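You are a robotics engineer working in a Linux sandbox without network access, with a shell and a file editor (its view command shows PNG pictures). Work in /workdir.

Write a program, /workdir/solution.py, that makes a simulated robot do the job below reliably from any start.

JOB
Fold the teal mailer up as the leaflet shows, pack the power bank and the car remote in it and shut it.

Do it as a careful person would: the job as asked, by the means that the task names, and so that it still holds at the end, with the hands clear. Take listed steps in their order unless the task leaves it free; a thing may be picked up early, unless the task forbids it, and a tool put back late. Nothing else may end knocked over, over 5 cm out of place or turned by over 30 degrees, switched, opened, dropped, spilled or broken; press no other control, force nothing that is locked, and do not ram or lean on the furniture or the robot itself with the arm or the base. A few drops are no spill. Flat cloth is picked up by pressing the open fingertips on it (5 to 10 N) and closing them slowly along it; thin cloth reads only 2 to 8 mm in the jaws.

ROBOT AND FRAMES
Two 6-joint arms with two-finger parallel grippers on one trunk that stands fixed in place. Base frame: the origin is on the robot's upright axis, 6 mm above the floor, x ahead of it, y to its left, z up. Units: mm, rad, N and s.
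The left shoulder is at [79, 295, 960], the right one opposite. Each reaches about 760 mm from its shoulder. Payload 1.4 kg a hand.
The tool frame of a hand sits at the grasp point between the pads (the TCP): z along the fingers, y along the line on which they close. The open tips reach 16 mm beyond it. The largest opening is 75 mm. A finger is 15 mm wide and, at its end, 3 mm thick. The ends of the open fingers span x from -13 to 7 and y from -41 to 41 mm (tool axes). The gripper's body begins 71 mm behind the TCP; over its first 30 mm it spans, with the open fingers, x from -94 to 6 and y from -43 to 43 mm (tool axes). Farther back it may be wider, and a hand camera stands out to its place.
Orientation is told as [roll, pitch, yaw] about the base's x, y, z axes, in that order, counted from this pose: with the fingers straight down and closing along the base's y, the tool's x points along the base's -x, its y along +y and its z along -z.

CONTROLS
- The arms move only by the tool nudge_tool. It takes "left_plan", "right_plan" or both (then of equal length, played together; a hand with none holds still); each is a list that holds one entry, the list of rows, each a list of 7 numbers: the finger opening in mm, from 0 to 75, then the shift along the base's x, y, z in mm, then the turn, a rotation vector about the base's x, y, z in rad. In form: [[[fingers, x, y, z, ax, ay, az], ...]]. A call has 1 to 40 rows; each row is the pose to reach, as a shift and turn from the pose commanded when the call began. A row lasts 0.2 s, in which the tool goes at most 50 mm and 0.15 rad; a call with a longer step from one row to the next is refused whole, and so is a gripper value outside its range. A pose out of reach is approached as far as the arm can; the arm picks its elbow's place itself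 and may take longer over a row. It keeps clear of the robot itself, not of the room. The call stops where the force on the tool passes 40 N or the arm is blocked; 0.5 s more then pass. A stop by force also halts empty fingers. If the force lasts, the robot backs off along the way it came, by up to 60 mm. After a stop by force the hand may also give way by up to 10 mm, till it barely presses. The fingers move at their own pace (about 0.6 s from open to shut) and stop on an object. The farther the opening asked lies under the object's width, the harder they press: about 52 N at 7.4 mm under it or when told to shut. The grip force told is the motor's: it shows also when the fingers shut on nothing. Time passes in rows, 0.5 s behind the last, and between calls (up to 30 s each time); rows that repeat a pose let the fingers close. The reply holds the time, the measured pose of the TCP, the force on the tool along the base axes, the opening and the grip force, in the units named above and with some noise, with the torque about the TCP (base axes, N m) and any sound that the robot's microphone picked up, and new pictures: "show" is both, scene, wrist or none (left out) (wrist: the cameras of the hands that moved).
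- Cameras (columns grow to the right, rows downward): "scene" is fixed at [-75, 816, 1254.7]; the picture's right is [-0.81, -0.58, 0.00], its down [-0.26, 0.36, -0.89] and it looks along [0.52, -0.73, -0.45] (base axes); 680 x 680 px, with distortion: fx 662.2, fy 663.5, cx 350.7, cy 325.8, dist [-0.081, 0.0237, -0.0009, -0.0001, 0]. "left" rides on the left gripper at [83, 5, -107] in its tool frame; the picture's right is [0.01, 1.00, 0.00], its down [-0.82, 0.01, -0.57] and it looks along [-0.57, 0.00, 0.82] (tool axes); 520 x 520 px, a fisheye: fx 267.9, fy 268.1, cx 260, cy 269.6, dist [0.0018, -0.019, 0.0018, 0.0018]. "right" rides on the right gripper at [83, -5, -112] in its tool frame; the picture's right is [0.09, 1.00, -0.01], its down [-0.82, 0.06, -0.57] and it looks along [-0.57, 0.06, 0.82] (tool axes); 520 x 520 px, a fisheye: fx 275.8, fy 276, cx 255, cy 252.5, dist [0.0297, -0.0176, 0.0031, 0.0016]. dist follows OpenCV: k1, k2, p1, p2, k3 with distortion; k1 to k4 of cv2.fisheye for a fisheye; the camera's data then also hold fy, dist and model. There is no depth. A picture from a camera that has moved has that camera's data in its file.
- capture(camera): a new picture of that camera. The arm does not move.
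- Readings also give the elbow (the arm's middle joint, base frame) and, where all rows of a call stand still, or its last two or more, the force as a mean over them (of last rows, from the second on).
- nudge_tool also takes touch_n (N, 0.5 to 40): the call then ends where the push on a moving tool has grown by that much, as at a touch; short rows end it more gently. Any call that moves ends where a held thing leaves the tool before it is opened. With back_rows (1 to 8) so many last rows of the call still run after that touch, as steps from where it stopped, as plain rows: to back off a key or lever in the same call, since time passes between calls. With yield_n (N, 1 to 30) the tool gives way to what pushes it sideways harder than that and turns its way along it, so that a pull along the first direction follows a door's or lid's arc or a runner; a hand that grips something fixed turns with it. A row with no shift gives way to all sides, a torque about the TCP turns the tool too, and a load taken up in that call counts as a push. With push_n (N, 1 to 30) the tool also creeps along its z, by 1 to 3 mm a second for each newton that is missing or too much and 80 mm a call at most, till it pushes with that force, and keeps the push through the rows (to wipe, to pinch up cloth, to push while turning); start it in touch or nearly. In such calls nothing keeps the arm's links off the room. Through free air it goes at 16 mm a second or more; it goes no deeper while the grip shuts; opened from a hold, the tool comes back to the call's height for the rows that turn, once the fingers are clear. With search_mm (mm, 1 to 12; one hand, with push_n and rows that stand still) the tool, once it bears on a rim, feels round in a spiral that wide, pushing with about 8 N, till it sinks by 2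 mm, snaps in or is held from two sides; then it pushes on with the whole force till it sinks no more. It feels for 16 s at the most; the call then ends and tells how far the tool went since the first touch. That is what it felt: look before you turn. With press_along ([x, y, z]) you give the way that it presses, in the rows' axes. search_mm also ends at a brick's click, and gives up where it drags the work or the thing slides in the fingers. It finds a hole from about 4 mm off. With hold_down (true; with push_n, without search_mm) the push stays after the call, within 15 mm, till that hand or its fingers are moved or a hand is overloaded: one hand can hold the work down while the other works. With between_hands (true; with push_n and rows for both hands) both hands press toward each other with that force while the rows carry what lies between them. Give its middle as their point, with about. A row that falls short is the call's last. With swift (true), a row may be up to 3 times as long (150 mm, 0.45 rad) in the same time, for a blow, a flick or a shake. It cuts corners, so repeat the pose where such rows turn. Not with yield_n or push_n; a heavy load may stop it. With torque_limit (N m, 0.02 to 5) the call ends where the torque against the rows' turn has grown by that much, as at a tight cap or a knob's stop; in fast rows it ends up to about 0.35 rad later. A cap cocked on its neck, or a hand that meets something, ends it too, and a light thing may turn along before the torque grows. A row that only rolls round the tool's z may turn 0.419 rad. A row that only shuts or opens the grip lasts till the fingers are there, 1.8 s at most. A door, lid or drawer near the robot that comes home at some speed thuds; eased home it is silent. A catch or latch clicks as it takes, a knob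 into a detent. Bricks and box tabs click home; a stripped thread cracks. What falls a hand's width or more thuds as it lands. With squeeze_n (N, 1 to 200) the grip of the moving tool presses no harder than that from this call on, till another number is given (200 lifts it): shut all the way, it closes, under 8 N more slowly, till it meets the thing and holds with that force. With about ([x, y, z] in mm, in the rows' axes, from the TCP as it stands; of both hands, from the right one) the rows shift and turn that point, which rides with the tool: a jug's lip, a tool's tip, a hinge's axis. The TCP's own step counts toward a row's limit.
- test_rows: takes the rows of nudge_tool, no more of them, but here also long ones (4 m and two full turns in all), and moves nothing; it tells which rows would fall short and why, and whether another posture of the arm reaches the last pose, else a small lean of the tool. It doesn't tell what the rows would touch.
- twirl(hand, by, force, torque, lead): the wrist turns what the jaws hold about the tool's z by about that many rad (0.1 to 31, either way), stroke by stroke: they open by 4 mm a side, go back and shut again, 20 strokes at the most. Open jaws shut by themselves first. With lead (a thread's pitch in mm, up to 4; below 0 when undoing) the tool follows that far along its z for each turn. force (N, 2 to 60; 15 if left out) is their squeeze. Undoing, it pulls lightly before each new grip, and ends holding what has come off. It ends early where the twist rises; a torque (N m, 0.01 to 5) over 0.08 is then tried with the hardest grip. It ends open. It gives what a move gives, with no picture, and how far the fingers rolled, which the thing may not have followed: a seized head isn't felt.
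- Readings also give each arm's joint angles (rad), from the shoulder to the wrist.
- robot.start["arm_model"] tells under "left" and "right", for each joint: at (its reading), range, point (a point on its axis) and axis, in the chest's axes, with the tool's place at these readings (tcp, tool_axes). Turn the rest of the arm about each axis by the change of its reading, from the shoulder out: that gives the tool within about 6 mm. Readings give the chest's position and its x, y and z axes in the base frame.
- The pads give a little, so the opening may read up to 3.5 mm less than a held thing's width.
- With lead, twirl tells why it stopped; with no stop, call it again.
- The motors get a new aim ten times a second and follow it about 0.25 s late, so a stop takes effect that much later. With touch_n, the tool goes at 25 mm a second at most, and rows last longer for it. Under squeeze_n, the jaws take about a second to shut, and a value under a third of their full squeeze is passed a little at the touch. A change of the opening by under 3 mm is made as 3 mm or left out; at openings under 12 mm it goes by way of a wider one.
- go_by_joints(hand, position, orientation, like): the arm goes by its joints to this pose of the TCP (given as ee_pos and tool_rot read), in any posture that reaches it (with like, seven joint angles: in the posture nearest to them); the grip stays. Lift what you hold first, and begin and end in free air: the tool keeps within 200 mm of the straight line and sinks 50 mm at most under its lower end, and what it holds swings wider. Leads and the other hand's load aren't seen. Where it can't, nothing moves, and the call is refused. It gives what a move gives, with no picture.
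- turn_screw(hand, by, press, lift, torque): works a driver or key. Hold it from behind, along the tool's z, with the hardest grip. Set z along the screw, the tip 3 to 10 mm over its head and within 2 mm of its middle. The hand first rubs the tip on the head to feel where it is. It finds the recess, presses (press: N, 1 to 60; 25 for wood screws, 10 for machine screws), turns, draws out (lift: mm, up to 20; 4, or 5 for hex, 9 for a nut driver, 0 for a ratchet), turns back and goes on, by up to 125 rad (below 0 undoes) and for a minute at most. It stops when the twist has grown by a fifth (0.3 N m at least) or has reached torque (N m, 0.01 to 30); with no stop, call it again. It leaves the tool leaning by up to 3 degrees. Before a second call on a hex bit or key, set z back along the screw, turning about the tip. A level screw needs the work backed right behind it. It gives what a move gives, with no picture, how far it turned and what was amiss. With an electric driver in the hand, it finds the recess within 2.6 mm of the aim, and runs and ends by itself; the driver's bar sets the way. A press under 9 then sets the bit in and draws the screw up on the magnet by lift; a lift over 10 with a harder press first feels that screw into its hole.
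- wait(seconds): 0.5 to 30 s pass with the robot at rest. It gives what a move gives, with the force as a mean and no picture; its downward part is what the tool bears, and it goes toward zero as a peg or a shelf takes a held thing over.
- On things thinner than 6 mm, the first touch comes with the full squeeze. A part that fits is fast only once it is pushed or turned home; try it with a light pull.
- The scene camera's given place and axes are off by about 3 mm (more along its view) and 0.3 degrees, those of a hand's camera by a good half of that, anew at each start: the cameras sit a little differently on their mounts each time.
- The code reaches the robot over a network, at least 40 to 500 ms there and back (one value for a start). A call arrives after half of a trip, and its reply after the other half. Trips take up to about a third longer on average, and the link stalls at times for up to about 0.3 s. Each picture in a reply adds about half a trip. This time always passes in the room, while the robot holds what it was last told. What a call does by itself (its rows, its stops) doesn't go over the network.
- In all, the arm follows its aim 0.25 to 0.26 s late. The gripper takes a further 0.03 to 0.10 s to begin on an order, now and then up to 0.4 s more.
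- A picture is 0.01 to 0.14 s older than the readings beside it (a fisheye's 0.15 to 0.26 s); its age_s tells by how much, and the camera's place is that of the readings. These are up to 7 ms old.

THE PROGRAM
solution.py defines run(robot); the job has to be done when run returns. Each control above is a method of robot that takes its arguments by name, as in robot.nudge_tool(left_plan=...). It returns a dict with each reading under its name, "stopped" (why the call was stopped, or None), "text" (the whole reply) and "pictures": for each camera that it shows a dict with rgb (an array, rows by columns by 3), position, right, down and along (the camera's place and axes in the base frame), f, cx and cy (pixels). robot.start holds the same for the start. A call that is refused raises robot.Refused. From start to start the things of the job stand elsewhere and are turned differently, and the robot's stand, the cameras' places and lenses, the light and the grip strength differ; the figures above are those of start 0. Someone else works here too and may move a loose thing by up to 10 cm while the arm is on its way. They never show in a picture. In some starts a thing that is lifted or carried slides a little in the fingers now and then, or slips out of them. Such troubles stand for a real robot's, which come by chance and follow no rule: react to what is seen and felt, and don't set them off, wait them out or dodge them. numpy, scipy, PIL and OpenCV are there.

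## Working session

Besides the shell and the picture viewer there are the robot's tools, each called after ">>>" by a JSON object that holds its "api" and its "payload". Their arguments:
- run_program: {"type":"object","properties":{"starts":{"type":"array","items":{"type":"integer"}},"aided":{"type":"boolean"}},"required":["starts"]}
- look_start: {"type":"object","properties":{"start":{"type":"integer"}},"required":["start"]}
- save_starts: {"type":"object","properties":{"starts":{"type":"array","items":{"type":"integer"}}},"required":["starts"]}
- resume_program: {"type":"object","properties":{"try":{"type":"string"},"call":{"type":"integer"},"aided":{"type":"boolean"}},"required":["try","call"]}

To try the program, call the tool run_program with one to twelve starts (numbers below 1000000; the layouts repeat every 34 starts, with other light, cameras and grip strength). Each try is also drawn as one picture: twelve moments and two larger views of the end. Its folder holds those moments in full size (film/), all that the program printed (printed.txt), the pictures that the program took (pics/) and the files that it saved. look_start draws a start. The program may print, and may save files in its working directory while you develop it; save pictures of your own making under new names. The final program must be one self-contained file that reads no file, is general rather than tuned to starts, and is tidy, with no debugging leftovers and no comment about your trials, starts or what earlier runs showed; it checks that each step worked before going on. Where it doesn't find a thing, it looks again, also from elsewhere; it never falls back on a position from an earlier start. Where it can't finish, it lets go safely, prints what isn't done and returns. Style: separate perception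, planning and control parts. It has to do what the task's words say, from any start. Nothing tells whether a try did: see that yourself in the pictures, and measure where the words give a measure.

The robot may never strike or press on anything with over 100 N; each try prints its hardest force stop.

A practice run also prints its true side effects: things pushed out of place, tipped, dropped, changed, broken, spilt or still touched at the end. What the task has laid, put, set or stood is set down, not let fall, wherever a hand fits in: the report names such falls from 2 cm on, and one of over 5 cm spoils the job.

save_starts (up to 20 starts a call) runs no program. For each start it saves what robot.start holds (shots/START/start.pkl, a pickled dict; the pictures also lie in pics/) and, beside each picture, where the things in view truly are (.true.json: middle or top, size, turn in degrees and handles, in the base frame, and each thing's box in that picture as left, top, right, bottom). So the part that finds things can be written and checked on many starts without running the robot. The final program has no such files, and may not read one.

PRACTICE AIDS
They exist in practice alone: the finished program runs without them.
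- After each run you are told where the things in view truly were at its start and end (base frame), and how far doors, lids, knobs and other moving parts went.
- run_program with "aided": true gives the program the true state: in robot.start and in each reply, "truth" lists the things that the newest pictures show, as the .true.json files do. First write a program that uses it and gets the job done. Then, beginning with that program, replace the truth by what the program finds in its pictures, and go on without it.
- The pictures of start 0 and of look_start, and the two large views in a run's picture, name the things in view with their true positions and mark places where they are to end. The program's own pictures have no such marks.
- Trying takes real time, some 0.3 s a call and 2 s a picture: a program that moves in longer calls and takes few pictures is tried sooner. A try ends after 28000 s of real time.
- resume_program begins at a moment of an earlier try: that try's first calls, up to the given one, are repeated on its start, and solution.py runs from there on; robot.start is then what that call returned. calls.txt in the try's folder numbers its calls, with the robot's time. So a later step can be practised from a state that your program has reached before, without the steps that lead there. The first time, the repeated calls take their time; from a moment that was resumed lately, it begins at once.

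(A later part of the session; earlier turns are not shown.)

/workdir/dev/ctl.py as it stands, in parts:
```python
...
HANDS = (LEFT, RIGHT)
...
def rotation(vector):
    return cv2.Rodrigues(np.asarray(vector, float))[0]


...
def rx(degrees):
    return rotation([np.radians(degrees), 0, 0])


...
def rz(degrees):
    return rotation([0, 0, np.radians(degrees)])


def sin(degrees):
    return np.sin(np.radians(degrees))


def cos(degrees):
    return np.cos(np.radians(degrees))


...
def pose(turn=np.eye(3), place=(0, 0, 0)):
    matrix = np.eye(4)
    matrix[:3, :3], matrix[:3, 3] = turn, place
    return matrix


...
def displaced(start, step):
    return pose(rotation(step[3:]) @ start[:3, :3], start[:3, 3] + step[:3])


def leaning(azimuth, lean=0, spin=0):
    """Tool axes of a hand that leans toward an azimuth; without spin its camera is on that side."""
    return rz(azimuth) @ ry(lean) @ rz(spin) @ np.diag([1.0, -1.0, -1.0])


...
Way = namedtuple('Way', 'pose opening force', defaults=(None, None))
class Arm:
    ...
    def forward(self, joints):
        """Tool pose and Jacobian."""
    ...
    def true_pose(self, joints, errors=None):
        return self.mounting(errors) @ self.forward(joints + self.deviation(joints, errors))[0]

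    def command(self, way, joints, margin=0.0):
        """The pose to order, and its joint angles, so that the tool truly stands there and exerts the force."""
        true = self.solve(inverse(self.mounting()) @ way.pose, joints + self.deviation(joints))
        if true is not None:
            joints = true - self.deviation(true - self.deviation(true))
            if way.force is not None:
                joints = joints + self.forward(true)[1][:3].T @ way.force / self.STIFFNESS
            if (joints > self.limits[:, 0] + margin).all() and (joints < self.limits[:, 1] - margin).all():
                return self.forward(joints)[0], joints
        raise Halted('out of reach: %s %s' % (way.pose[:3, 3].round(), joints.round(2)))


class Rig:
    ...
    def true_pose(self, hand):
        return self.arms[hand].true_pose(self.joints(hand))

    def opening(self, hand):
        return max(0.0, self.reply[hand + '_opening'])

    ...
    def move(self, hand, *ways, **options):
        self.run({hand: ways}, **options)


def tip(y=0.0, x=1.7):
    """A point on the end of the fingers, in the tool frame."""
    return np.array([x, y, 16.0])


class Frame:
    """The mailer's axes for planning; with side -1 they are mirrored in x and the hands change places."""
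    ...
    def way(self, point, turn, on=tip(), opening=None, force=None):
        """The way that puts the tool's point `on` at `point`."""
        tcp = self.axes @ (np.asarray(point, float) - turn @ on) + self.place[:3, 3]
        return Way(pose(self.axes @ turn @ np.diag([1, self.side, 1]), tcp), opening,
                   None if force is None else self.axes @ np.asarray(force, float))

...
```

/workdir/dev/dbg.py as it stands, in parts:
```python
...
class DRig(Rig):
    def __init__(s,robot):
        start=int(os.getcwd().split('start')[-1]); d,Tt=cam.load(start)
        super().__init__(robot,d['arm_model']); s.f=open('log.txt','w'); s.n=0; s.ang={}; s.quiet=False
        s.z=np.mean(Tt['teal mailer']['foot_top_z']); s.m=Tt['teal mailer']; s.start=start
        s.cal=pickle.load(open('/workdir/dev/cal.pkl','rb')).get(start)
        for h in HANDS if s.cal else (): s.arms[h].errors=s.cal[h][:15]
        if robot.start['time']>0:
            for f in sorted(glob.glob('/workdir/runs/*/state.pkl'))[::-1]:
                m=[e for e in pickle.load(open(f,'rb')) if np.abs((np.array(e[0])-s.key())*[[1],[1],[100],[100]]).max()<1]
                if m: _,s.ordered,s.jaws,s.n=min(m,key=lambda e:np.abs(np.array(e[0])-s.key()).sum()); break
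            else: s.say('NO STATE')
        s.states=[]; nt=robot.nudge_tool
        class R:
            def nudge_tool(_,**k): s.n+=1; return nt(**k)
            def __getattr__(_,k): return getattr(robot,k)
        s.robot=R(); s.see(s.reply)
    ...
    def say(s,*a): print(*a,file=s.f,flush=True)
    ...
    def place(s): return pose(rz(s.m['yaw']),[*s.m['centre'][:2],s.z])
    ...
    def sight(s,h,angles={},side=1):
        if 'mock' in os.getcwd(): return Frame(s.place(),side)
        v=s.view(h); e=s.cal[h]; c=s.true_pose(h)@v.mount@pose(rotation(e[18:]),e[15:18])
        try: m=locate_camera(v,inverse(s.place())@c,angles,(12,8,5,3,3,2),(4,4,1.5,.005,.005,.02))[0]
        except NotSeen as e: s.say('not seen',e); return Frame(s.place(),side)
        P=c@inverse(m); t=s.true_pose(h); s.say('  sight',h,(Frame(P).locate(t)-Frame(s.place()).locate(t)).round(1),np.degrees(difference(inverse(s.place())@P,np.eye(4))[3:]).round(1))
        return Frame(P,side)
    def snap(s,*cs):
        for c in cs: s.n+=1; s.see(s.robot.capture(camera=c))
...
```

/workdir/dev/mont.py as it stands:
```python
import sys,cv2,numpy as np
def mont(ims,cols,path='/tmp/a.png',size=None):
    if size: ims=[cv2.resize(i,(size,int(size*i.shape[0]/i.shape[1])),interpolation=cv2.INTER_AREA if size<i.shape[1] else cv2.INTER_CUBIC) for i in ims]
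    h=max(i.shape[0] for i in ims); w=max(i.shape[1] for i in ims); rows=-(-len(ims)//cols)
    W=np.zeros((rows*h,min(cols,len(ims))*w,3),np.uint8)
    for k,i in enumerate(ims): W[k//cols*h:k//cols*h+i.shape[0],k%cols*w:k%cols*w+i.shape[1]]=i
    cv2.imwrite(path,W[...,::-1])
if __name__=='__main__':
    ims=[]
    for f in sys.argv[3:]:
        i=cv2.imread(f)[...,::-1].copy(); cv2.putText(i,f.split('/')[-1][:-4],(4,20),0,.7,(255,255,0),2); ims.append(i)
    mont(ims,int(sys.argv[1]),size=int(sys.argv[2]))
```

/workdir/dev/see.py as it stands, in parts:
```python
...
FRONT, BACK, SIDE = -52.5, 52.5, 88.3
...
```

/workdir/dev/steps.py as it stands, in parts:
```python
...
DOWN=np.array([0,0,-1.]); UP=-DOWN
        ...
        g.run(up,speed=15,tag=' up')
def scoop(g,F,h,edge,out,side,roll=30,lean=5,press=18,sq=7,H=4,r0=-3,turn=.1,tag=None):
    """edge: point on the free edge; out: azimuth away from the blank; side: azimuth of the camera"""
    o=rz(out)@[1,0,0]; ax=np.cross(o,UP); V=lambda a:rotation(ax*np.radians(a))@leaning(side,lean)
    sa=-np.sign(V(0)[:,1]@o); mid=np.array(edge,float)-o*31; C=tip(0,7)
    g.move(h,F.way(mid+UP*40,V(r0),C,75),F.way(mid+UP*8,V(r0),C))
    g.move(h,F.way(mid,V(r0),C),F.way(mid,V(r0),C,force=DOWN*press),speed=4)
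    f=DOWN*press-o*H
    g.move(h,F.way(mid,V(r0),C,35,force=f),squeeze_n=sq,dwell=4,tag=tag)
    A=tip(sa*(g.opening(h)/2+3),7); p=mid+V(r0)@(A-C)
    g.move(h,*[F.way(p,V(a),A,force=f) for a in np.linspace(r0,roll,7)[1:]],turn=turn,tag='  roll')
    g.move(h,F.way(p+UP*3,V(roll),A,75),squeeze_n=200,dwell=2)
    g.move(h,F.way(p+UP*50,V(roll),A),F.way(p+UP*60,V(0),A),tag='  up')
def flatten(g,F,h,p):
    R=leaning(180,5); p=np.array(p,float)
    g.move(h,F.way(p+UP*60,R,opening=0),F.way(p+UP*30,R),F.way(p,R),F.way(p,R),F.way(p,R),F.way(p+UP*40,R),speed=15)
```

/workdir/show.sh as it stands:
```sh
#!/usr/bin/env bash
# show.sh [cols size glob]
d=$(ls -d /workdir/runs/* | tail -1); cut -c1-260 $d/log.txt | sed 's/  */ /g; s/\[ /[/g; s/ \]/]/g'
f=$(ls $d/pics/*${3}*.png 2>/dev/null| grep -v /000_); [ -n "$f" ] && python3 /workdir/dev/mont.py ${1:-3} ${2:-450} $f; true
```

```bash
cd /workdir && bash show.sh 5 380
```

```text
not seen the outline of the mailer does not fit
 sight right [1. -0.7 -0.6] [0.1 -0. -0.]
30 hold l e[-5 6 -4] F[-1 1 20] o0/42 |406 -51 734 y-10 t0|
31 down r e[-2 -4 -2] F[0 -1 4] o75/0 |406 -51 734 y-10 t0|
32 push r e[-1 2 0] F[-1 -6 2] o75/0 |406 -51 734 y-10 t0|
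33 arc6 r e[-1 3 0] F[0 -6 -1] o75/0 |406 -51 734 y-10 t0| fw=5
34 arc12 r e[1 18 9] F[1 1 0] o75/0 |406 -51 734 y-10 t0| fw=1
35 arc20 r e[1 11 7] F[-1 0 0] o75/0 |406 -51 734 y-10 t0|
36 arc30 r e[-2 4 1] F[-2 1 1] o75/0 |406 -51 734 y-10 t0|
37 arc45 r e[-1 0 -1] F[0 0 -1] o75/0 |406 -51 734 y-10 t0|
38 arc60 r e[0 0 0] F[2 0 -2] o75/0 |406 -51 734 y-10 t0|
39 arc75 r e[0 -1 1] F[-2 -1 0] o75/0 |406 -51 734 y-10 t0|
40 arc90 r e[2 -11 2] F[-1 -6 5] o75/0 |406 -51 734 y-10 t0|
HALT right hand out of reach, approached as far as the arm can row 7 (row 7: the arm would meet the other arm; short by 5.0 mm and 0.035 rad)
```

```bash
cd /workdir && python - <<'E'
s=open('dev/ctl.py').read()
s=s.replace("self.forward(true)[1][:3].T @ way.force","self.forward(true)[1].T @ way.force")
s=s.replace("""        return Way(pose(self.axes @ turn @ np.diag([1, self.side, 1]), tcp), opening,
                   None if force is None else self.axes @ np.asarray(force, float))""","""        if force is not None:
            force = self.axes @ np.asarray(force, float)
            force = np.r_[force, np.cross(self.axes @ turn @ on, force)]
        return Way(pose(self.axes @ turn @ np.diag([1, self.side, 1]), tcp), opening, force)""")
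open('dev/ctl.py','w').write(s)
s=open('dev/steps.py').read()
a=s.index("def scoop"); b=s.index("def flatten")
s=s[:a]+'''def scoop(g,h,edge,out,side,width=58,roll=40,lean=3,press=20,sq=7,r0=-3.5,turn=.12,gap=5,behind=3,angles={}):
    """edge: point on the free edge; out: azimuth away from the blank; side: azimuth of the camera"""
    o=rz(out)@[1,0,0]; ax=np.cross(o,UP); V=lambda a:rotation(ax*np.radians(a))@leaning(side,lean)
    sa=-np.sign(V(0)[:,1]@o); op=width+behind+gap; p=np.array(edge,float)-o*(width+behind+1.5)+UP*1.5
    A=tip(sa*(op/2+1.5),5); F=Frame(g.place())
    g.move(h,F.way(p+UP*60,V(r0),A,op),F.way(p+UP*25,V(r0),A),dwell=1,squeeze_n=200); F=g.sight(h,angles)
    g.move(h,F.way(p+UP*4,V(r0),A),speed=8,tag='near')
    g.move(h,F.way(p,V(r0),A),F.way(p,V(r0),A,force=DOWN*press),speed=4,tag='press')
    f=DOWN*press; A=tip(sa*((op-gap)/2+1.5),5)
    g.move(h,F.way(p,V(r0),A,40,force=f),squeeze_n=sq,dwell=4,tag='squeeze',show='wrist')
    A=tip(sa*(g.opening(h)/2+1.5),5)
    g.move(h,*[F.way(p,V(a),A,force=f) for a in np.linspace(r0,roll,7)[1:]],turn=turn,tag='  roll',show='wrist')
    g.move(h,F.way(p+UP*3,V(roll),A,75),squeeze_n=200,dwell=2)
    g.move(h,F.way(p+UP*50,V(roll),A),F.way(p+UP*60,V(0),A),tag='  up')
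    return F
'''+s[b:]
open('dev/steps.py','w').write(s)
E
cat > solution.py <<'E'
import sys; sys.path.insert(0,'/workdir/dev')
from dbg import *
from steps import *
def run(robot):
  g=DRig(robot); L,R=HANDS
  try:
    for sq in (5,8,11):
        F=scoop(g,R,[-35,-110.5,0],-90,180,sq=sq,roll=35)
        flatten(g,F,R,[-30,-100,0])
  except Halted as e: g.say('HALT',e)
E
python dev/mock.py 27 406 -51 -10
```

```text
mock ok, 48 s []
```

>>> {"api": "resume_program", "payload": {"try": "028_start27", "call": 26, "aided": true}}

```text
start 27: the program ran to its end; ended at 121 s after 27 calls; force stops 0; side effects: none; picture: runs/032_start27/film.png
truly, at the start (base frame, mm): teal mailer middle [452.0, -17.0, 734.0], turned -91.0 degrees; power bank middle [521.0, 287.0, 740.0], turned -98.0 degrees; teal mailer inside top [456.0, -17.0, 735.0], turned -91.0 degrees; car remote middle [495.0, -349.0, 741.0], turned -1.0 degrees; teal mailer left front ear middle [373.0, 91.0, 734.0], turned to -0.0 degrees (shut 90.0, open 0.0); teal mailer front wall middle [371.0, -17.0, 734.0], turned to 0.0 degrees (shut 90.0, open 0.0); teal mailer left outer wall middle [453.0, 100.0, 734.0], turned to -0.0 degrees (shut 90.0, open 0.0); teal mailer left wall top middle [454.0, 132.0, 734.0], turned to 0.0 degrees (shut 90.0, open 0.0); teal mailer right front ear middle [371.0, -124.0, 734.0], turned to -0.0 degrees (shut 90.0, open 0.0); teal mailer left inner wall middle [454.0, 164.0, 734.0], turned to 0.0 degrees (shut 90.0, open 0.0); teal mailer right outer wall middle [451.0, -135.0, 734.0], turned to -0.0 degrees (shut 90.0, open 0.0); teal mailer right wall top middle [451.0, -167.0, 734.0], turned to 0.0 degrees (shut 90.0, open 0.0);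 teal mailer right inner wall middle [450.0, -199.0, 734.0], turned to 0.0 degrees (shut 90.0, open 0.0); teal mailer left back ear middle [533.0, 90.0, 734.0], turned to 0.0 degrees (shut 90.0, open 0.0); teal mailer back wall middle [534.0, -18.0, 734.0], turned to -0.0 degrees (shut 90.0, open 0.0); teal mailer right back ear middle [531.0, -126.0, 734.0], turned to 0.0 degrees (shut 90.0, open 0.0)
truly, at the end (base frame, mm): teal mailer middle [408.0, -35.0, 734.0], turned -8.0 degrees; power bank middle [521.0, 287.0, 740.0], turned -98.0 degrees; teal mailer inside top [409.0, -31.0, 735.0], turned -8.0 degrees; car remote middle [495.0, -349.0, 741.0], turned -1.0 degrees; teal mailer front wall middle [397.0, -114.0, 742.0], turned to 16.3 degrees (shut 90.0, open 0.0); teal mailer left front ear middle [290.0, -98.0, 742.0], turned to 0.1 degrees (shut 90.0, open 0.0); teal mailer left outer wall middle [292.0, -19.0, 734.0], turned to 0.0 degrees (shut 90.0, open 0.0); teal mailer right front ear middle [504.0, -128.0, 742.0], turned to 0.0 degrees (shut 90.0, open 0.0); teal mailer left wall top middle [260.0, -14.0, 734.0], turned to 0.0 degrees (shut 90.0, open 0.0); teal mailer left inner wall middle [228.0, -10.0, 734.0], turned to 0.0 degrees (shut 90.0, open 0.0); teal mailer right outer wall middle [525.0, -51.0, 734.0], turned to 0.1 degrees (shut 90.0, open 0.0); teal mailer back wall middle [420.0, 46.0, 734.0], turned to -0.0 degrees (shut 90.0, open 0.0); teal mailer left back ear middle [312.0, 59.0, 734.0], turned to 0.1 degrees (shut 90.0, open 0.0); teal mailer right wall top middle [557.0, -56.0, 734.0], turned to 0.0 degrees (shut 90.0, open 0.0); teal mailer right back ear middle [526.0, 29.0, 734.0], turned to 0.1 degrees (shut 90.0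, open 0.0); teal mailer right inner wall middle [588.0, -60.0, 734.0], turned to 0.0 degrees (shut 90.0, open 0.0)
truly, parts that move: teal mailer left front ear turns from 90 (shut) to 0 (open) degrees: -0 at the start, -0 to 0.1 on the way, 0.1 at the end; teal mailer front wall turns from 90 (shut) to 0 (open) degrees: 0 at the start, 0 to 51.3 on the way, 16.3 at the end; teal mailer left outer wall turns from 90 (shut) to 0 (open) degrees: -0 at the start, -0 to 0.1 on the way, 0 at the end; teal mailer left wall top turns from 90 (shut) to 0 (open) degrees: 0 at the start, 0 to 0 on the way, 0 at the end; teal mailer right front ear turns from 90 (shut) to 0 (open) degrees: -0 at the start, -0 to -0 on the way, 0 at the end; teal mailer left inner wall turns from 90 (shut) to 0 (open) degrees: 0 at the start, 0 to 0 on the way, 0 at the end; teal mailer right outer wall turns from 90 (shut) to 0 (open) degrees: -0 at the start, -0 to 0.1 on the way, 0.1 at the end; teal mailer right wall top turns from 90 (shut) to 0 (open) degrees: 0 at the start, 0 to 0 on the way, 0 at the end
```

```bash
cd /workdir && bash show.sh 3 520
```

```text
 sight right [-0. -0.4 0.3] [0. -0.1 -0.1]
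29 near r e[0 1 1] F[-1 0 1] o66/0 |406 -51 734 y-10 t0|
30 press r e[1 -4 -1] F[0 6 18] o65/0 |406 -51 734 y-10 t0|
31 squeeze r e[0 -5 -1] F[-1 -2 16] o58/8 |406 -53 734 y-10 t0|
32 roll r e[0 4 -7] F[1 1 12] o41/0 |406 -51 734 y-10 t0| fw=11
34 up r e[0 0 0] F[1 2 -1] o75/0 |406 -43 734 y-10 t0|
 sight right [0.7 -0.9 -0.2] [0.1 -0.1 -0.]
38 near r e[0 -1 0] F[0 -2 2] o66/0 |406 -43 734 y-10 t0| fw=10
39 press r e[0 -6 -1] F[-1 3 16] o66/0 |406 -43 734 y-10 t0|
40 squeeze r e[0 -6 -2] F[2 -1 18] o56/10 |406 -46 734 y-10 t0|
41 roll r e[0 -1 -2] F[-1 -5 15] o53/10 |407 -41 734 y-9 t0| fw=43
43 up r e[0 -1 -1] F[2 2 0] o75/0 |408 -37 734 y-9 t0| fw=17
 sight right [0.3 -1.3 -0.2] [0.1 -0. -0.2]
47 near r e[-1 -2 0] F[-1 0 1] o66/0 |408 -38 734 y-9 t0| fw=14
48 press r e[1 -5 -1] F[1 2 19] o65/0 |408 -38 734 y-9 t0|
49 squeeze r e[0 -5 -2] F[-2 -2 17] o56/7 |408 -39 734 y-9 t0|
50 roll r e[0 -2 -3] F[-3 -6 15] o52/10 |408 -37 734 y-8 t0| fw=51
52 up r e[0 -1 -1] F[2 1 0] o75/0 |409 -35 734 y-8 t0| fw=21
```

View /tmp/a.png

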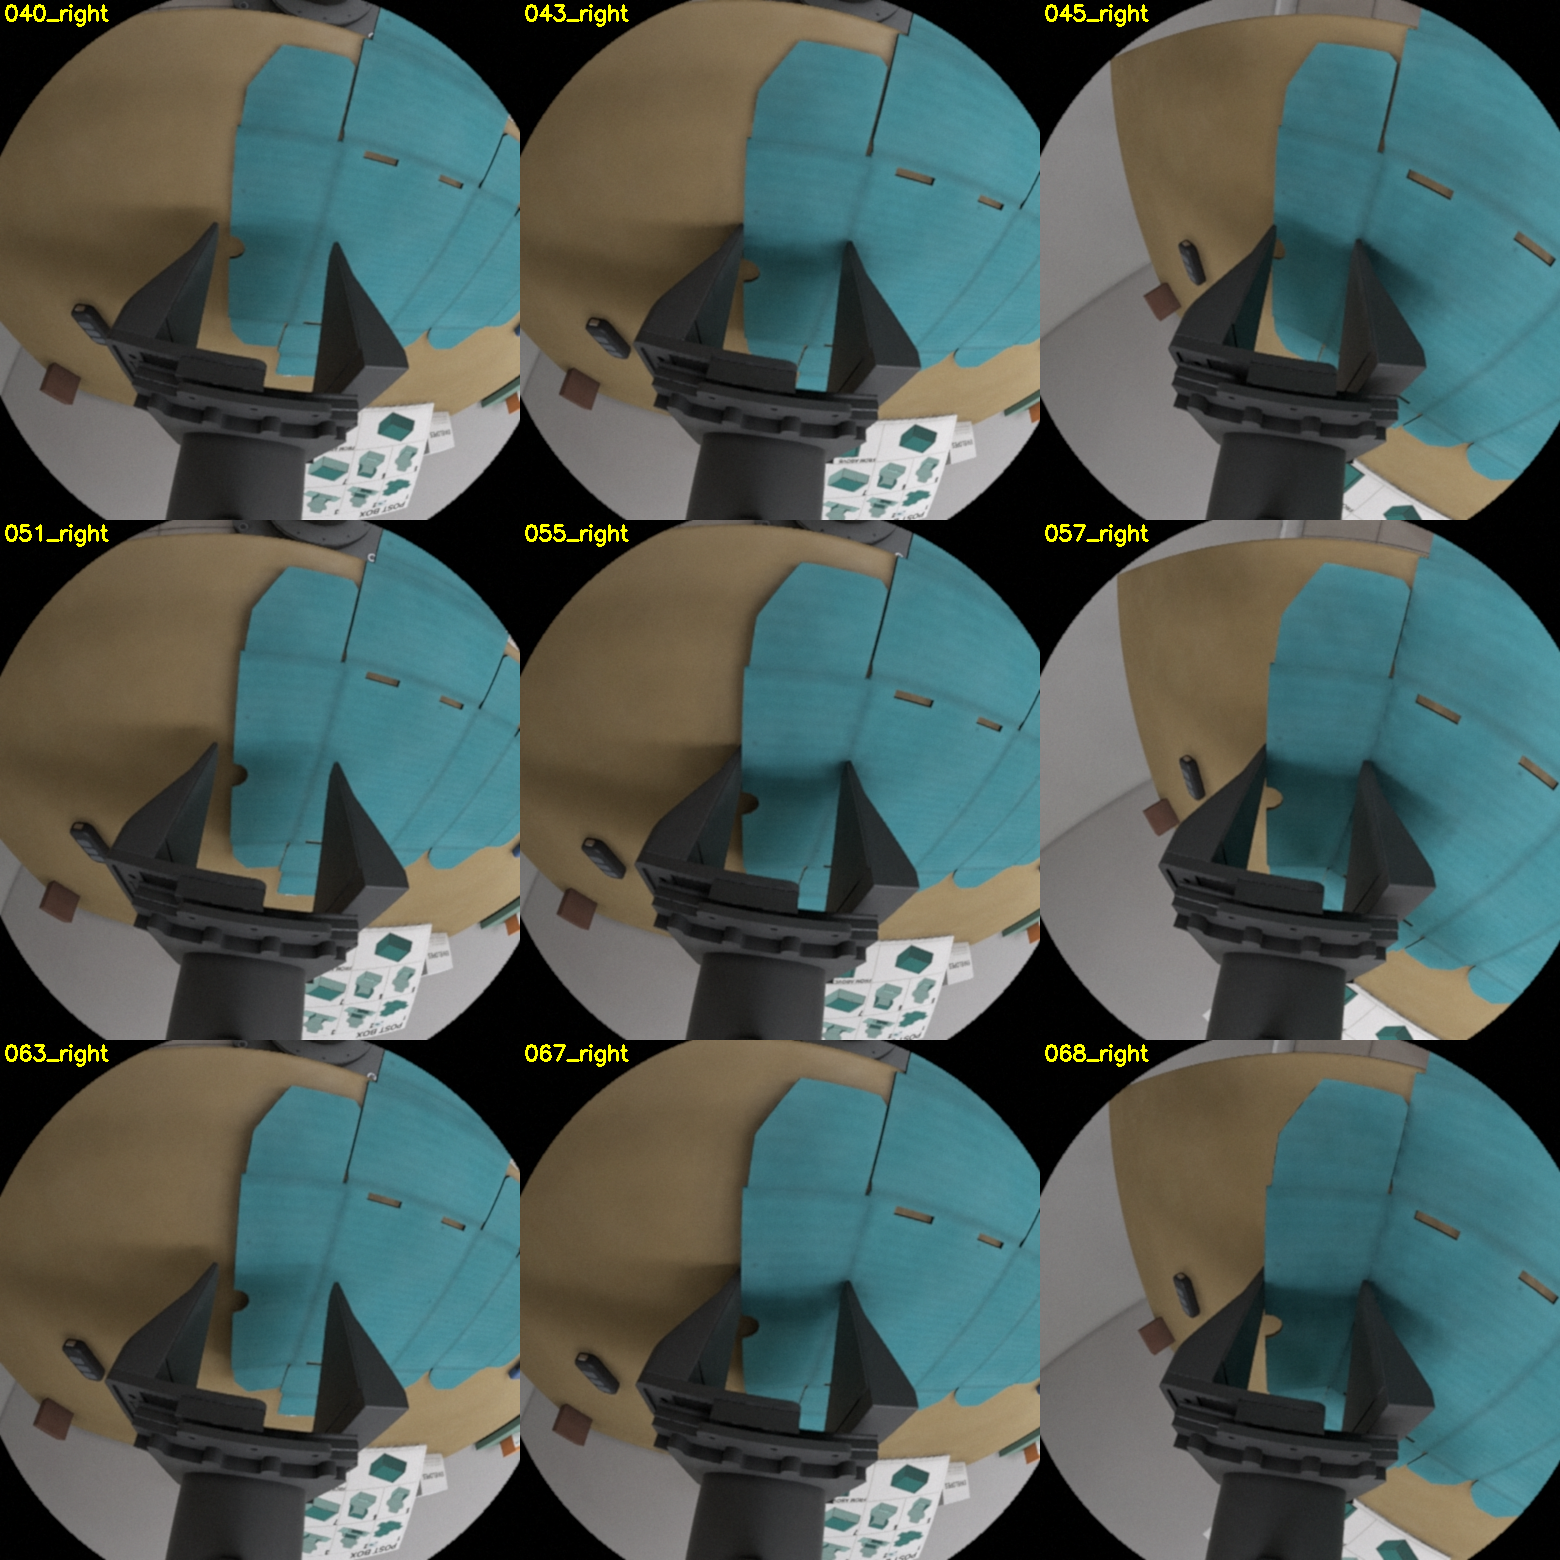

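```bash
cd /workdir
sed -i 's/gap=5,behind=3/gap=5,behind=7/; s/sq=7,r0/sq=8,r0/' dev/steps.py && sed -i "s/,tag='near'//; s/,show='wrist'//" dev/steps.py && cat > solution.py <<'E'
import sys; sys.path.insert(0,'/workdir/dev')
from dbg import *
from steps import *
def run(robot):
  g=DRig(robot); L,R=HANDS
  try:
    scoop(g,R,[-25,-110.5,0],-90,180,roll=40)
    F=Frame(g.place()); RL=rx(-35)@leaning(180,10); RR=lambda b:rx(b)@leaning(180,5)
    g.run({L:[F.way([0,12,40],RL,tip(0,7),0)],R:[F.way([-25,-130,60],RR(20),tip(),0),F.way([-25,-125,15],RR(48),tip(),0)]},dwell=1)
    an={'front':g.ang.get('fw',20)}; FR=g.sight(R,an); FL=Frame(g.place())
    g.move(L,FL.way([0,12,8],RL,tip(0,7)),FL.way([0,12,1.5],RL,tip(0,7),force=DOWN*22),speed=6,tag='hold')
    arc=lambda a,b,r=46:FR.way([-25,FRONT-r*cos(a),r*sin(a)],RR(b),tip(3))
    g.move(R,FR.way([-25,-118,6],RR(48),tip(3)),arc(7,48),speed=8,tag='under',show='wrist')
    for a in ((20,48),(40,48),(60,48),(80,48),(100,45),(120,40),(140,35),(155,30),(168,30)): g.move(R,arc(*a),speed=8,tag='arc%d'%a[0],show='wrist',dwell=2)
    g.snap('scene')
    g.move(R,arc(140,35),arc(110,40),arc(80,45),arc(60,45,60),speed=15,tag='off',show='wrist')
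    g.move(L,FL.way([0,12,5],RL,tip(0,7)),FL.way([0,12,60],RL,tip(0,7)))
    scoop(g,L,[0,264,0],90,180,width=52,roll=35,angles={'front':85})
  except Halted as e: g.say('HALT',e)
E
python dev/mock.py 27 406 -51 -10
```

```text
mock ok, 10 s ['HALT out of reach: [ 375. -105.  771.] [0.68 1.25 0.86 1.56 2.05 0.95]']
```

```bash
cd /workdir && sed -i 's/180,roll=40)/180,roll=38,lean=8)/; s/width=52,roll=35/width=52,roll=35,lean=8/' solution.py && python dev/mock.py 27 406 -51 -10
```

```text
mock ok, 54 s []
```

>>> {"api": "resume_program", "payload": {"try": "028_start27", "call": 26, "aided": true}}

```text
start 27: the program ran to its end; ended at 129 s after 32 calls; force stops 0; side effects: none; picture: runs/033_start27/film.png
truly, at the start (base frame, mm): teal mailer middle [452.0, -17.0, 734.0], turned -91.0 degrees; power bank middle [521.0, 287.0, 740.0], turned -98.0 degrees; teal mailer inside top [456.0, -17.0, 735.0], turned -91.0 degrees; car remote middle [495.0, -349.0, 741.0], turned -1.0 degrees; teal mailer left front ear middle [373.0, 91.0, 734.0], turned to -0.0 degrees (shut 90.0, open 0.0); teal mailer front wall middle [371.0, -17.0, 734.0], turned to 0.0 degrees (shut 90.0, open 0.0); teal mailer left outer wall middle [453.0, 100.0, 734.0], turned to -0.0 degrees (shut 90.0, open 0.0); teal mailer left wall top middle [454.0, 132.0, 734.0], turned to 0.0 degrees (shut 90.0, open 0.0); teal mailer right front ear middle [371.0, -124.0, 734.0], turned to -0.0 degrees (shut 90.0, open 0.0); teal mailer left inner wall middle [454.0, 164.0, 734.0], turned to 0.0 degrees (shut 90.0, open 0.0); teal mailer right outer wall middle [451.0, -135.0, 734.0], turned to -0.0 degrees (shut 90.0, open 0.0); teal mailer right wall top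 middle [451.0, -167.0, 734.0], turned to 0.0 degrees (shut 90.0, open 0.0); teal mailer right inner wall middle [450.0, -199.0, 734.0], turned to 0.0 degrees (shut 90.0, open 0.0); teal mailer left back ear middle [533.0, 90.0, 734.0], turned to 0.0 degrees (shut 90.0, open 0.0); teal mailer back wall middle [534.0, -18.0, 734.0], turned to -0.0 degrees (shut 90.0, open 0.0); teal mailer right back ear middle [531.0, -126.0, 734.0], turned to 0.0 degrees (shut 90.0, open 0.0)
truly, at the end (base frame, mm): teal mailer middle [405.0, -57.0, 734.0], turned -9.0 degrees; power bank middle [521.0, 287.0, 740.0], turned -98.0 degrees; teal mailer inside top [406.0, -54.0, 735.0], turned -9.0 degrees; car remote middle [495.0, -349.0, 741.0], turned -1.0 degrees; teal mailer front wall middle [392.0, -138.0, 734.0], turned to 0.6 degrees (shut 90.0, open 0.0); teal mailer tuck flap middle [444.0, 176.0, 740.0], turned to 13.5 degrees (shut 90.0, open 0.0); teal mailer left front ear middle [286.0, -119.0, 734.0], turned to 0.1 degrees (shut 90.0, open 0.0); teal mailer lid middle [432.0, 102.0, 734.0], turned to 0.0 degrees (shut 90.0, open 0.0); teal mailer left outer wall middle [289.0, -38.0, 734.0], turned to 0.0 degrees (shut 90.0, open 0.0); teal mailer right lid wing middle [529.0, 86.0, 734.0], turned to 0.1 degrees (shut 90.0, open 0.0); teal mailer right front ear middle [498.0, -154.0, 734.0], turned to 0.0 degrees (shut 90.0, open 0.0); teal mailer left lid wing middle [335.0, 118.0, 734.0], turned to 0.1 degrees (shut 90.0, open 0.0); teal mailer left wall top middle [257.0, -33.0, 734.0], turned to 0.0 degrees (shut 90.0, open 0.0); teal mailer back wall middle [419.0, 23.0, 734.0], turned to -0.0 degrees (shut 90.0, open 0.0); teal mailer right outer wall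 middle [521.0, -77.0, 734.0], turned to 0.0 degrees (shut 90.0, open 0.0); teal mailer left inner wall middle [226.0, -28.0, 734.0], turned to 0.0 degrees (shut 90.0, open 0.0)
truly, parts that move: teal mailer left front ear turns from 90 (shut) to 0 (open) degrees: -0 at the start, -0 to 0.1 on the way, 0.1 at the end; teal mailer front wall turns from 90 (shut) to 0 (open) degrees: 0 at the start, 0 to 0.7 on the way, 0.6 at the end; teal mailer left outer wall turns from 90 (shut) to 0 (open) degrees: -0 at the start, -0 to -0 on the way, 0 at the end; teal mailer left wall top turns from 90 (shut) to 0 (open) degrees: 0 at the start, 0 to 0 on the way, 0 at the end; teal mailer right front ear turns from 90 (shut) to 0 (open) degrees: -0 at the start, -0 to -0 on the way, 0 at the end; teal mailer left inner wall turns from 90 (shut) to 0 (open) degrees: 0 at the start, 0 to 0 on the way, 0 at the end; teal mailer right outer wall turns from 90 (shut) to 0 (open) degrees: -0 at the start, -0 to 0.1 on the way, 0 at the end; teal mailer right wall top turns from 90 (shut) to 0 (open) degrees: 0 at the start, 0 to 0 on the way, 0 at the end
```

```bash
cd /workdir && bash show.sh 5 300
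```

```text
 sight right [-0.4 -0.1 0.1] [-0. -0.1 -0.1]
30 press r e[-1 -3 -1] F[0 6 19] o70/0 |406 -51 734 y-10 t0|
31 squeeze r e[-1 -5 -1] F[0 0 17] o63/7 |406 -53 734 y-10 t0|
32 roll r e[-2 5 -8] F[-2 -3 12] o43/0 |406 -53 734 y-10 t0|
34 up r e[-1 0 0] F[3 2 -1] o75/0 |407 -51 734 y-10 t0|
 sight right [-1.1 1.4 -1.] [0.1 -0.2 -0.]
37 hold l e[-4 7 -5] F[1 2 23] o0/42 |407 -51 734 y-10 t0|
38 under r e[-1 0 0] F[1 0 1] o0/42 |407 -51 734 y-10 t0|
39 arc20 r e[0 1 -1] F[1 0 -2] o0/42 |407 -51 734 y-10 t0|
40 arc40 r e[-2 -1 0] F[1 0 0] o0/42 |407 -51 734 y-10 t0|
41 arc60 r e[0 -1 -1] F[0 0 -1] o0/41 |407 -51 734 y-10 t0|
42 arc80 r e[-2 0 -1] F[0 0 -2] o0/42 |407 -51 734 y-10 t0|
43 arc100 r e[-1 -1 0] F[-1 -1 -1] o0/41 |407 -51 734 y-10 t0|
44 arc120 r e[1 0 1] F[-1 -1 0] o0/42 |407 -51 734 y-10 t0|
45 arc140 r e[0 1 1] F[-1 -1 0] o0/42 |407 -51 734 y-10 t0|
46 arc155 r e[0 0 1] F[1 1 -1] o0/42 |407 -51 734 y-10 t0|
47 arc168 r e[-1 0 2] F[-1 -1 0] o0/42 |407 -51 734 y-10 t0|
49 off r e[1 1 -2] F[0 1 0] o0/42 |407 -51 734 y-10 t0|
 sight left [-0.1 -1. 1.5] [-0.1 0.1 -0.1]
54 press l e[-2 1 -1] F[-1 -6 21] o63/0 |406 -53 734 y-10 t0|
55 squeeze l e[-2 5 0] F[-2 -1 19] o56/5 |407 -51 734 y-10 t0|
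56 roll l e[0 -1 -5] F[-1 3 11] o40/0 |407 -53 734 y-10 t0| tf=14
58 up l e[0 0 0] F[2 -1 0] o75/0 |405 -57 734 y-9 t0|
```

```bash
cd /workdir && python - <<'E'
s=open('dev/steps.py').read()
a=s.index("def scoop"); b=s.index("def flatten")
s=s[:a]+'''def scoop(g,h,edge,out,side,width=58,roll=35,lean=8,press=25,sq=10,r0=-2.8,turn=.13,gap=4,behind=13,angles={}):
    """edge: point on the free edge; out: azimuth away from the blank; side: azimuth of the camera"""
    o=rz(out)@[1,0,0]; ax=np.cross(o,UP); V=lambda a:rotation(ax*np.radians(a))@leaning(side,lean)
    sa=-np.sign(V(0)[:,1]@o); op=width+behind+gap; p=np.array(edge,float)-o*(width+behind+1.5)+UP*1.5
    A=lambda op:tip(sa*(op/2+1.5),7); F=Frame(g.place()); f=DOWN*press-o*3
    g.move(h,F.way(p+UP*60,V(r0),A(op),op),F.way(p+UP*25,V(r0),A(op)),dwell=1,squeeze_n=200); F=g.sight(h,angles)
    g.move(h,F.way(p+UP*4,V(r0),A(op)),F.way(p,V(r0),A(op)),F.way(p,V(r0),A(op),force=f),speed=5,tag='press')
    g.move(h,F.way(p,V(r0),A(op-gap-2),op-9,force=f),dwell=3,tag='close')
    p=p+o*3
    g.move(h,F.way(p,V(r0),A(op-11),40,force=f),squeeze_n=sq,dwell=2,tag='squeeze')
    op=g.opening(h)
    g.move(h,*[F.way(p,V(a),A(op),force=f) for a in np.linspace(r0,roll,6)[1:]],turn=turn,tag='  roll')
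    T=g.true_pose(h); g.move(h,Way(displaced(T,np.r_[UP*5,0,0,0]),75),squeeze_n=200,dwell=2)
    g.move(h,F.way(p+UP*50,V(roll),A(op)),F.way(p+UP*60,V(0),A(op)),tag='  up')
    return F
'''+s[b:]
open('dev/steps.py','w').write(s)
s=open('solution.py').read()
s=s.replace("    scoop(g,R,[-25,-110.5,0],-90,180,roll=38,lean=8)\n","""    for k in range(3):
      if g.ang.get('fw',0)<13: scoop(g,R,[-25,-110.5,0],-90,180,angles={'front':g.ang.get('fw',0)})
    if g.ang['fw']<13: return
""")
s=s.replace("    scoop(g,L,[0,264,0],90,180,width=52,roll=35,lean=8,angles={'front':85})","""    for k in range(3):
      if g.ang.get('tf',0)<13: scoop(g,L,[0,264,0],90,180,width=52,angles={'front':g.ang['fw']})""")
s=s.replace("show='wrist',dwell=2","dwell=2")
open('solution.py','w').write(s)
E
sed -i "s/s.ang={}; s.quiet/s.ang={'fw':20,'tf':20} if 'mock' in os.getcwd() else {}; s.quiet/" dev/dbg.py; python dev/mock.py 27 406 -51 -10; sed 's/<13: sc/<33: sc/' -i solution.py;python dev/mock.py 27 406 -51 -10; sed 's/<33: sc/<13: sc/' -i solution.py
```

```text
mock ok, 39 s []
mock ok, 39 s []
```

>>> {"api": "resume_program", "payload": {"try": "028_start27", "call": 26, "aided": true}}

```text
start 27: the program ran to its end; ended at 128 s after 32 calls; force stops 0; side effects: none; picture: runs/034_start27/film.png
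truly, at the start (base frame, mm): teal mailer middle [452.0, -17.0, 734.0], turned -91.0 degrees; power bank middle [521.0, 287.0, 740.0], turned -98.0 degrees; teal mailer inside top [456.0, -17.0, 735.0], turned -91.0 degrees; car remote middle [495.0, -349.0, 741.0], turned -1.0 degrees; teal mailer left front ear middle [373.0, 91.0, 734.0], turned to -0.0 degrees (shut 90.0, open 0.0); teal mailer front wall middle [371.0, -17.0, 734.0], turned to 0.0 degrees (shut 90.0, open 0.0); teal mailer left outer wall middle [453.0, 100.0, 734.0], turned to -0.0 degrees (shut 90.0, open 0.0); teal mailer left wall top middle [454.0, 132.0, 734.0], turned to 0.0 degrees (shut 90.0, open 0.0); teal mailer right front ear middle [371.0, -124.0, 734.0], turned to -0.0 degrees (shut 90.0, open 0.0); teal mailer left inner wall middle [454.0, 164.0, 734.0], turned to 0.0 degrees (shut 90.0, open 0.0); teal mailer right outer wall middle [451.0, -135.0, 734.0], turned to -0.0 degrees (shut 90.0, open 0.0); teal mailer right wall top middle [451.0, -167.0, 734.0], turned to 0.0 degrees (shut 90.0, open 0.0); teal mailer right inner wall middle [450.0, -199.0, 734.0], turned to 0.0 degrees (shut 90.0, open 0.0); teal mailer left back ear middle [533.0, 90.0, 734.0], turned to 0.0 degrees (shut 90.0, open 0.0); teal mailer back wall middle [534.0, -18.0, 734.0], turned to -0.0 degrees (shut 90.0, open 0.0); teal mailer right back ear middle [531.0, -126.0, 734.0], turned to 0.0 degrees (shut 90.0, open 0.0)
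truly, at the end (base frame, mm): teal mailer middle [404.0, -55.0, 734.0], turned -9.0 degrees; power bank middle [521.0, 287.0, 740.0], turned -98.0 degrees; teal mailer inside top [405.0, -51.0, 735.0], turned -9.0 degrees; car remote middle [495.0, -349.0, 741.0], turned -1.0 degrees; teal mailer front wall middle [395.0, -109.0, 762.0], turned to 83.9 degrees (shut 90.0, open 0.0); teal mailer tuck flap middle [443.0, 179.0, 741.0], turned to 16.2 degrees (shut 90.0, open 0.0); teal mailer left front ear middle [291.0, -104.0, 760.0], turned to -33.0 degrees (shut 90.0, open 0.0); teal mailer lid middle [431.0, 105.0, 734.0], turned to 0.0 degrees (shut 90.0, open 0.0); teal mailer right front ear middle [496.0, -139.0, 760.0], turned to -33.0 degrees (shut 90.0, open 0.0); teal mailer right lid wing middle [528.0, 89.0, 734.0], turned to 0.1 degrees (shut 90.0, open 0.0); teal mailer left outer wall middle [289.0, -35.0, 734.0], turned to 0.0 degrees (shut 90.0, open 0.0); teal mailer left lid wing middle [334.0, 121.0, 734.0], turned to 0.1 degrees (shut 90.0, open 0.0); teal mailer left wall top middle [257.0, -30.0, 734.0], turned to 0.0 degrees (shut 90.0, open 0.0); teal mailer back wall middle [418.0, 26.0, 734.0], turned to -0.0 degrees (shut 90.0, open 0.0); teal mailer right outer wall middle [520.0, -74.0, 734.0], turned to 0.0 degrees (shut 90.0, open 0.0); teal mailer left inner wall middle [225.0, -25.0, 734.0], turned to 0.0 degrees (shut 90.0, open 0.0)
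truly, parts that move: teal mailer left front ear turns from 90 (shut) to 0 (open) degrees: -0 at the start, -69.1 to 0.1 on the way, -33 at the end; teal mailer front wall turns from 90 (shut) to 0 (open) degrees: 0 at the start, 0 to 158.7 on the way, 83.9 at the end; teal mailer left outer wall turns from 90 (shut) to 0 (open) degrees: -0 at the start, -0 to 0.1 on the way, 0 at the end; teal mailer left wall top turns from 90 (shut) to 0 (open) degrees: 0 at the start, 0 to 0 on the way, 0 at the end; teal mailer right front ear turns from 90 (shut) to 0 (open) degrees: -0 at the start, -69.1 to -0 on the way, -33 at the end; teal mailer left inner wall turns from 90 (shut) to 0 (open) degrees: 0 at the start, 0 to 0 on the way, 0 at the end; teal mailer right outer wall turns from 90 (shut) to 0 (open) degrees: -0 at the start, -0 to 0.2 on the way, 0 at the end; teal mailer right wall top turns from 90 (shut) to 0 (open) degrees: 0 at the start, 0 to 0 on the way, -0 at the end
```

```bash
cd /workdir && bash show.sh 4 400
```

```text
 sight right [-0.2 -0.2 0.1] [-0.1 -0.1 -0.1]
29 press r e[0 -3 -2] F[1 3 21] o75/0 |406 -51 734 y-10 t0|
30 close r e[-1 -4 -2] F[-1 -3 21] o68/11 |406 -52 734 y-10 t0|
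31 squeeze r e[-1 -4 -2] F[-2 -4 18] o68/11 |406 -52 734 y-10 t0|
32 roll r e[-1 2 -6] F[-2 -5 18] o58/0 |406 -51 734 y-10 t0| fw=20
34 up r e[-1 0 0] F[3 2 0] o75/0 |406 -50 734 y-10 t0| fw=15
 sight right [-1.2 0.6 -0.9] [0.1 -0.3 -0.1]
37 hold l e[-4 7 -5] F[0 2 22] o0/41 |406 -50 734 y-10 t0|
38 under r e[-1 -1 -1] F[2 -1 -1] o0/40 |406 -50 734 y-10 t0|
39 arc20 r e[-1 -1 -3] F[1 0 -3] o0/40 |406 -50 734 y-10 t0| fw=23
40 arc40 r e[-1 -5 -6] F[2 0 -4] o0/40 |406 -50 734 y-10 t0| fw=34
41 arc60 r e[-1 -9 -8] F[-1 -7 -1] o0/40 |406 -50 734 y-10 t0| fw=46
42 arc80 r e[-2 -10 -11] F[1 -5 -3] o0/39 |406 -50 734 y-10 t0| fw=59
43 arc100 r e[-2 -10 -8] F[-2 -5 -1] o0/39 |406 -50 734 y-10 t0| fw=83
44 arc120 r e[-2 -7 -4] F[-1 -5 3] o0/40 |406 -50 734 y-10 t0| fw=111
45 arc140 r e[-2 -6 -2] F[0 -4 4] o0/40 |406 -50 734 y-10 t0| fw=135
46 arc155 r e[-3 -8 3] F[1 -11 12] o0/39 |406 -50 734 y-10 t0| fw=144 lfe=-19 rfe=-19
47 arc168 r e[-4 -6 5] F[2 -10 15] o0/39 |406 -50 734 y-10 t0| fw=157 lfe=-64 rfe=-64
49 off r e[0 1 -2] F[2 0 -2] o0/40 |406 -50 734 y-10 t0| fw=84 lfe=-33 rfe=-33
 sight left [-0.1 -0.7 2.] [-0.1 0.2 -0.2]
53 press l e[-2 1 -1] F[0 -3 25] o69/0 |406 -51 734 y-10 t0|
54 close l e[-2 3 -1] F[-1 1 25] o62/11 |406 -50 734 y-10 t0|
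55 squeeze l e[-2 2 -2] F[-1 1 24] o62/10 |406 -50 734 y-10 t0|
56 roll l e[-1 -2 -3] F[-1 4 20] o54/5 |406 -50 734 y-10 t0| tf=42
58 up l e[-1 0 0] F[3 0 -1] o75/0 |404 -55 734 y-9 t0| tf=16
```

```bash
cd /workdir
cat > solution.py <<'E'
import sys; sys.path.insert(0,'/workdir/dev')
from dbg import *
from steps import *
def run(robot):
  g=DRig(robot); L,R=HANDS
  try:
    F=Frame(g.place()); RH=rx(12)@leaning(180,12); RP=lambda b:rx(-b)@leaning(180,5)
    g.run({R:[F.way([0,-100,100],RH,tip(0,7),0),F.way([0,-18,90],RH,tip(0,7))],L:[F.way([0,290,60],RP(20),tip(),0),F.way([0,280,15],RP(48),tip(),0)]},dwell=1)
    g.move(R,F.way([0,-18,8],RH,tip(0,7)),speed=15);g.move(R,F.way([0,-18,1.5],RH,tip(0,7),force=DOWN*24),speed=6,tag='hold')
    arc=lambda a,b,r=46,n=0:F.way([0,BACK+r*cos(a),r*sin(a)],RP(b),tip(-3),force=n*np.array([0,-sin(a),cos(a)]))
    g.move(L,F.way([0,272,6],RP(48),tip(-3)),F.way([0,253,6],RP(48),tip(-3)),speed=8,tag='under')
    for a in ((10,48,196),(25,48,188),(45,45,182),(65,45,178),(85,40,175),(98,40,175)): g.move(L,arc(*a),speed=15,tag='arc%d'%a[0],dwell=0)
    g.snap('scene')
    g.move(L,*[arc(*a) for a in ((80,45,180),(60,48,185),(40,48,190),(25,48,150))],speed=25,tag='off',show='scene')
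    g.move(L,arc(35,48,70),arc(40,48),tag='in',show='wrist')
    for a in ((60,48,46,2),(80,48,46,4),(100,48,46,4),(120,48,46,5),(140,48,46,8),(155,48,46,12),(162,48,46,14)): g.move(L,arc(*a),speed=8,tag='arc%d'%a[0],dwell=2,show='scene' if a[0] in (120,162) else 'none')
    g.move(L,arc(140,48),arc(110,48),arc(80,48),arc(50,48,60),arc(15,48,160),speed=15,tag='off',show='scene')
  except Halted as e: g.say('HALT',e)
E
python dev/mock.py 27 406 -51 -10
```

```text
mock ok, 38 s []
```

>>> {"api": "resume_program", "payload": {"try": "034_start27", "call": 58, "aided": true}}

```text
start 27: the program ran to its end; ended at 165 s after 21 calls; force stops 0; side effects: post box is still touched; picture: runs/035_start27/film.png
truly, at the start (base frame, mm): teal mailer middle [452.0, -17.0, 734.0], turned -91.0 degrees; power bank middle [521.0, 287.0, 740.0], turned -98.0 degrees; teal mailer inside top [456.0, -17.0, 735.0], turned -91.0 degrees; car remote middle [495.0, -349.0, 741.0], turned -1.0 degrees; teal mailer left front ear middle [373.0, 91.0, 734.0], turned to -0.0 degrees (shut 90.0, open 0.0); teal mailer front wall middle [371.0, -17.0, 734.0], turned to 0.0 degrees (shut 90.0, open 0.0); teal mailer left outer wall middle [453.0, 100.0, 734.0], turned to -0.0 degrees (shut 90.0, open 0.0); teal mailer left wall top middle [454.0, 132.0, 734.0], turned to 0.0 degrees (shut 90.0, open 0.0); teal mailer right front ear middle [371.0, -124.0, 734.0], turned to -0.0 degrees (shut 90.0, open 0.0); teal mailer left inner wall middle [454.0, 164.0, 734.0], turned to 0.0 degrees (shut 90.0, open 0.0); teal mailer right outer wall middle [451.0, -135.0, 734.0], turned to -0.0 degrees (shut 90.0, open 0.0); teal mailer right wall top middle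 [451.0, -167.0, 734.0], turned to 0.0 degrees (shut 90.0, open 0.0); teal mailer right inner wall middle [450.0, -199.0, 734.0], turned to 0.0 degrees (shut 90.0, open 0.0); teal mailer left back ear middle [533.0, 90.0, 734.0], turned to 0.0 degrees (shut 90.0, open 0.0); teal mailer back wall middle [534.0, -18.0, 734.0], turned to -0.0 degrees (shut 90.0, open 0.0); teal mailer right back ear middle [531.0, -126.0, 734.0], turned to 0.0 degrees (shut 90.0, open 0.0)
truly, at the end (base frame, mm): teal mailer middle [402.0, -65.0, 734.0], turned -9.0 degrees; power bank middle [521.0, 287.0, 740.0], turned -98.0 degrees; teal mailer inside top [403.0, -61.0, 735.0], turned -9.0 degrees; car remote middle [495.0, -349.0, 741.0], turned -1.0 degrees; teal mailer front wall middle [394.0, -121.0, 762.0], turned to 82.4 degrees (shut 90.0, open 0.0); teal mailer back wall middle [413.0, 5.0, 756.0], turned to 50.2 degrees (shut 90.0, open 0.0); teal mailer left front ear middle [289.0, -117.0, 759.0], turned to -32.9 degrees (shut 90.0, open 0.0); teal mailer lid middle [421.0, 56.0, 818.0], turned to 0.1 degrees (shut 90.0, open 0.0); teal mailer tuck flap middle [428.0, 99.0, 879.0], turned to 12.8 degrees (shut 90.0, open 0.0); teal mailer left outer wall middle [286.0, -47.0, 734.0], turned to 0.4 degrees (shut 90.0, open 0.0); teal mailer right outer wall middle [519.0, -83.0, 734.0], turned to 0.4 degrees (shut 90.0, open 0.0); teal mailer left back ear middle [307.0, 21.0, 755.0], turned to 0.1 degrees (shut 90.0, open 0.0); teal mailer right back ear middle [520.0, -13.0, 755.0], turned to 0.1 degrees (shut 90.0, open 0.0); teal mailer right lid wing middle [518.0, 41.0, 818.0], turned to 0.1 degrees (shut 90.0, open 0.0); teal mailer left wall top middle [254.0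, -42.0, 734.0], turned to 0.0 degrees (shut 90.0, open 0.0); teal mailer left lid wing middle [324.0, 71.0, 818.0], turned to 0.1 degrees (shut 90.0, open 0.0)
truly, parts that move: teal mailer left front ear turns from 90 (shut) to 0 (open) degrees: -0 at the start, -69.1 to 0.1 on the way, -32.9 at the end; teal mailer front wall turns from 90 (shut) to 0 (open) degrees: 0 at the start, 0 to 158.7 on the way, 82.4 at the end; teal mailer left outer wall turns from 90 (shut) to 0 (open) degrees: -0 at the start, -0 to 0.4 on the way, 0.4 at the end; teal mailer left wall top turns from 90 (shut) to 0 (open) degrees: 0 at the start, 0 to 0 on the way, 0 at the end; teal mailer right front ear turns from 90 (shut) to 0 (open) degrees: -0 at the start, -69.1 to -0 on the way, -32.9 at the end; teal mailer left inner wall turns from 90 (shut) to 0 (open) degrees: 0 at the start, 0 to 0 on the way, 0 at the end; teal mailer right outer wall turns from 90 (shut) to 0 (open) degrees: -0 at the start, -0 to 0.4 on the way, 0.4 at the end; teal mailer right wall top turns from 90 (shut) to 0 (open) degrees: 0 at the start, 0 to 0 on the way, -0 at the end
```

```bash
cd /workdir && bash show.sh 3 560
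```

```text
61 hold r e[-6 -10 -3] F[0 0 23] o0/40 |404 -55 734 y-9 t0| fw=82 tf=16 lfe=-33 rfe=-33
62 under l e[-1 1 -2] F[2 2 -1] o0/41 |404 -55 734 y-9 t0|
63 arc10 l e[0 3 -2] F[3 2 -2] o0/42 |404 -55 734 y-9 t0| tf=21 l=4 bw=4
64 arc25 l e[0 5 -4] F[2 3 -1] o0/41 |404 -55 734 y-9 t0| tf=30 l=11 bw=10
65 arc45 l e[1 5 -6] F[-1 1 -2] o0/42 |404 -55 734 y-9 t0| tf=25 l=14 bw=30
66 arc65 l e[0 3 -4] F[-4 2 -1] o0/41 |404 -55 734 y-9 t0| tf=22 bw=53
67 arc85 l e[-1 2 -1] F[1 2 0] o0/42 |404 -55 734 y-9 t0| l=11 bw=75
68 arc98 l e[-2 3 0] F[-3 2 0] o0/41 |404 -55 734 y-9 t0| tf=20 bw=89
70 off l e[2 0 1] F[-1 0 0] o0/41 |404 -55 734 y-9 t0| tf=18 l=1 bw=39
71 in l e[-3 -2 11] F[-1 0 -1] o0/42 |404 -56 734 y-10 t0| bw=57
72 arc60 l e[0 -1 1] F[-2 0 0] o0/42 |404 -56 734 y-10 t0| bw=62
73 arc80 l e[0 -1 1] F[1 3 -1] o0/42 |404 -56 734 y-10 t0| bw=78
74 arc100 l e[0 2 1] F[-2 4 0] o0/41 |404 -56 734 y-10 t0| bw=95
75 arc120 l e[1 9 -4] F[-3 11 3] o0/41 |404 -56 734 y-10 t0| tf=12 l=-12 bw=106
76 arc140 l e[2 19 -15] F[-1 14 4] o0/42 |403 -64 734 y-9 t0| l=-5 bw=99
77 arc155 l e[1 26 -18] F[1 21 17] o0/41 |402 -65 734 y-9 t0| l=0 bw=74
78 arc162 l e[0 28 -15] F[-1 27 27] o0/41 |402 -65 734 y-9 t0|
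79 off l e[1 0 -1] F[-1 -1 -1] o0/41 |402 -65 734 y-9 t0| bw=50
```

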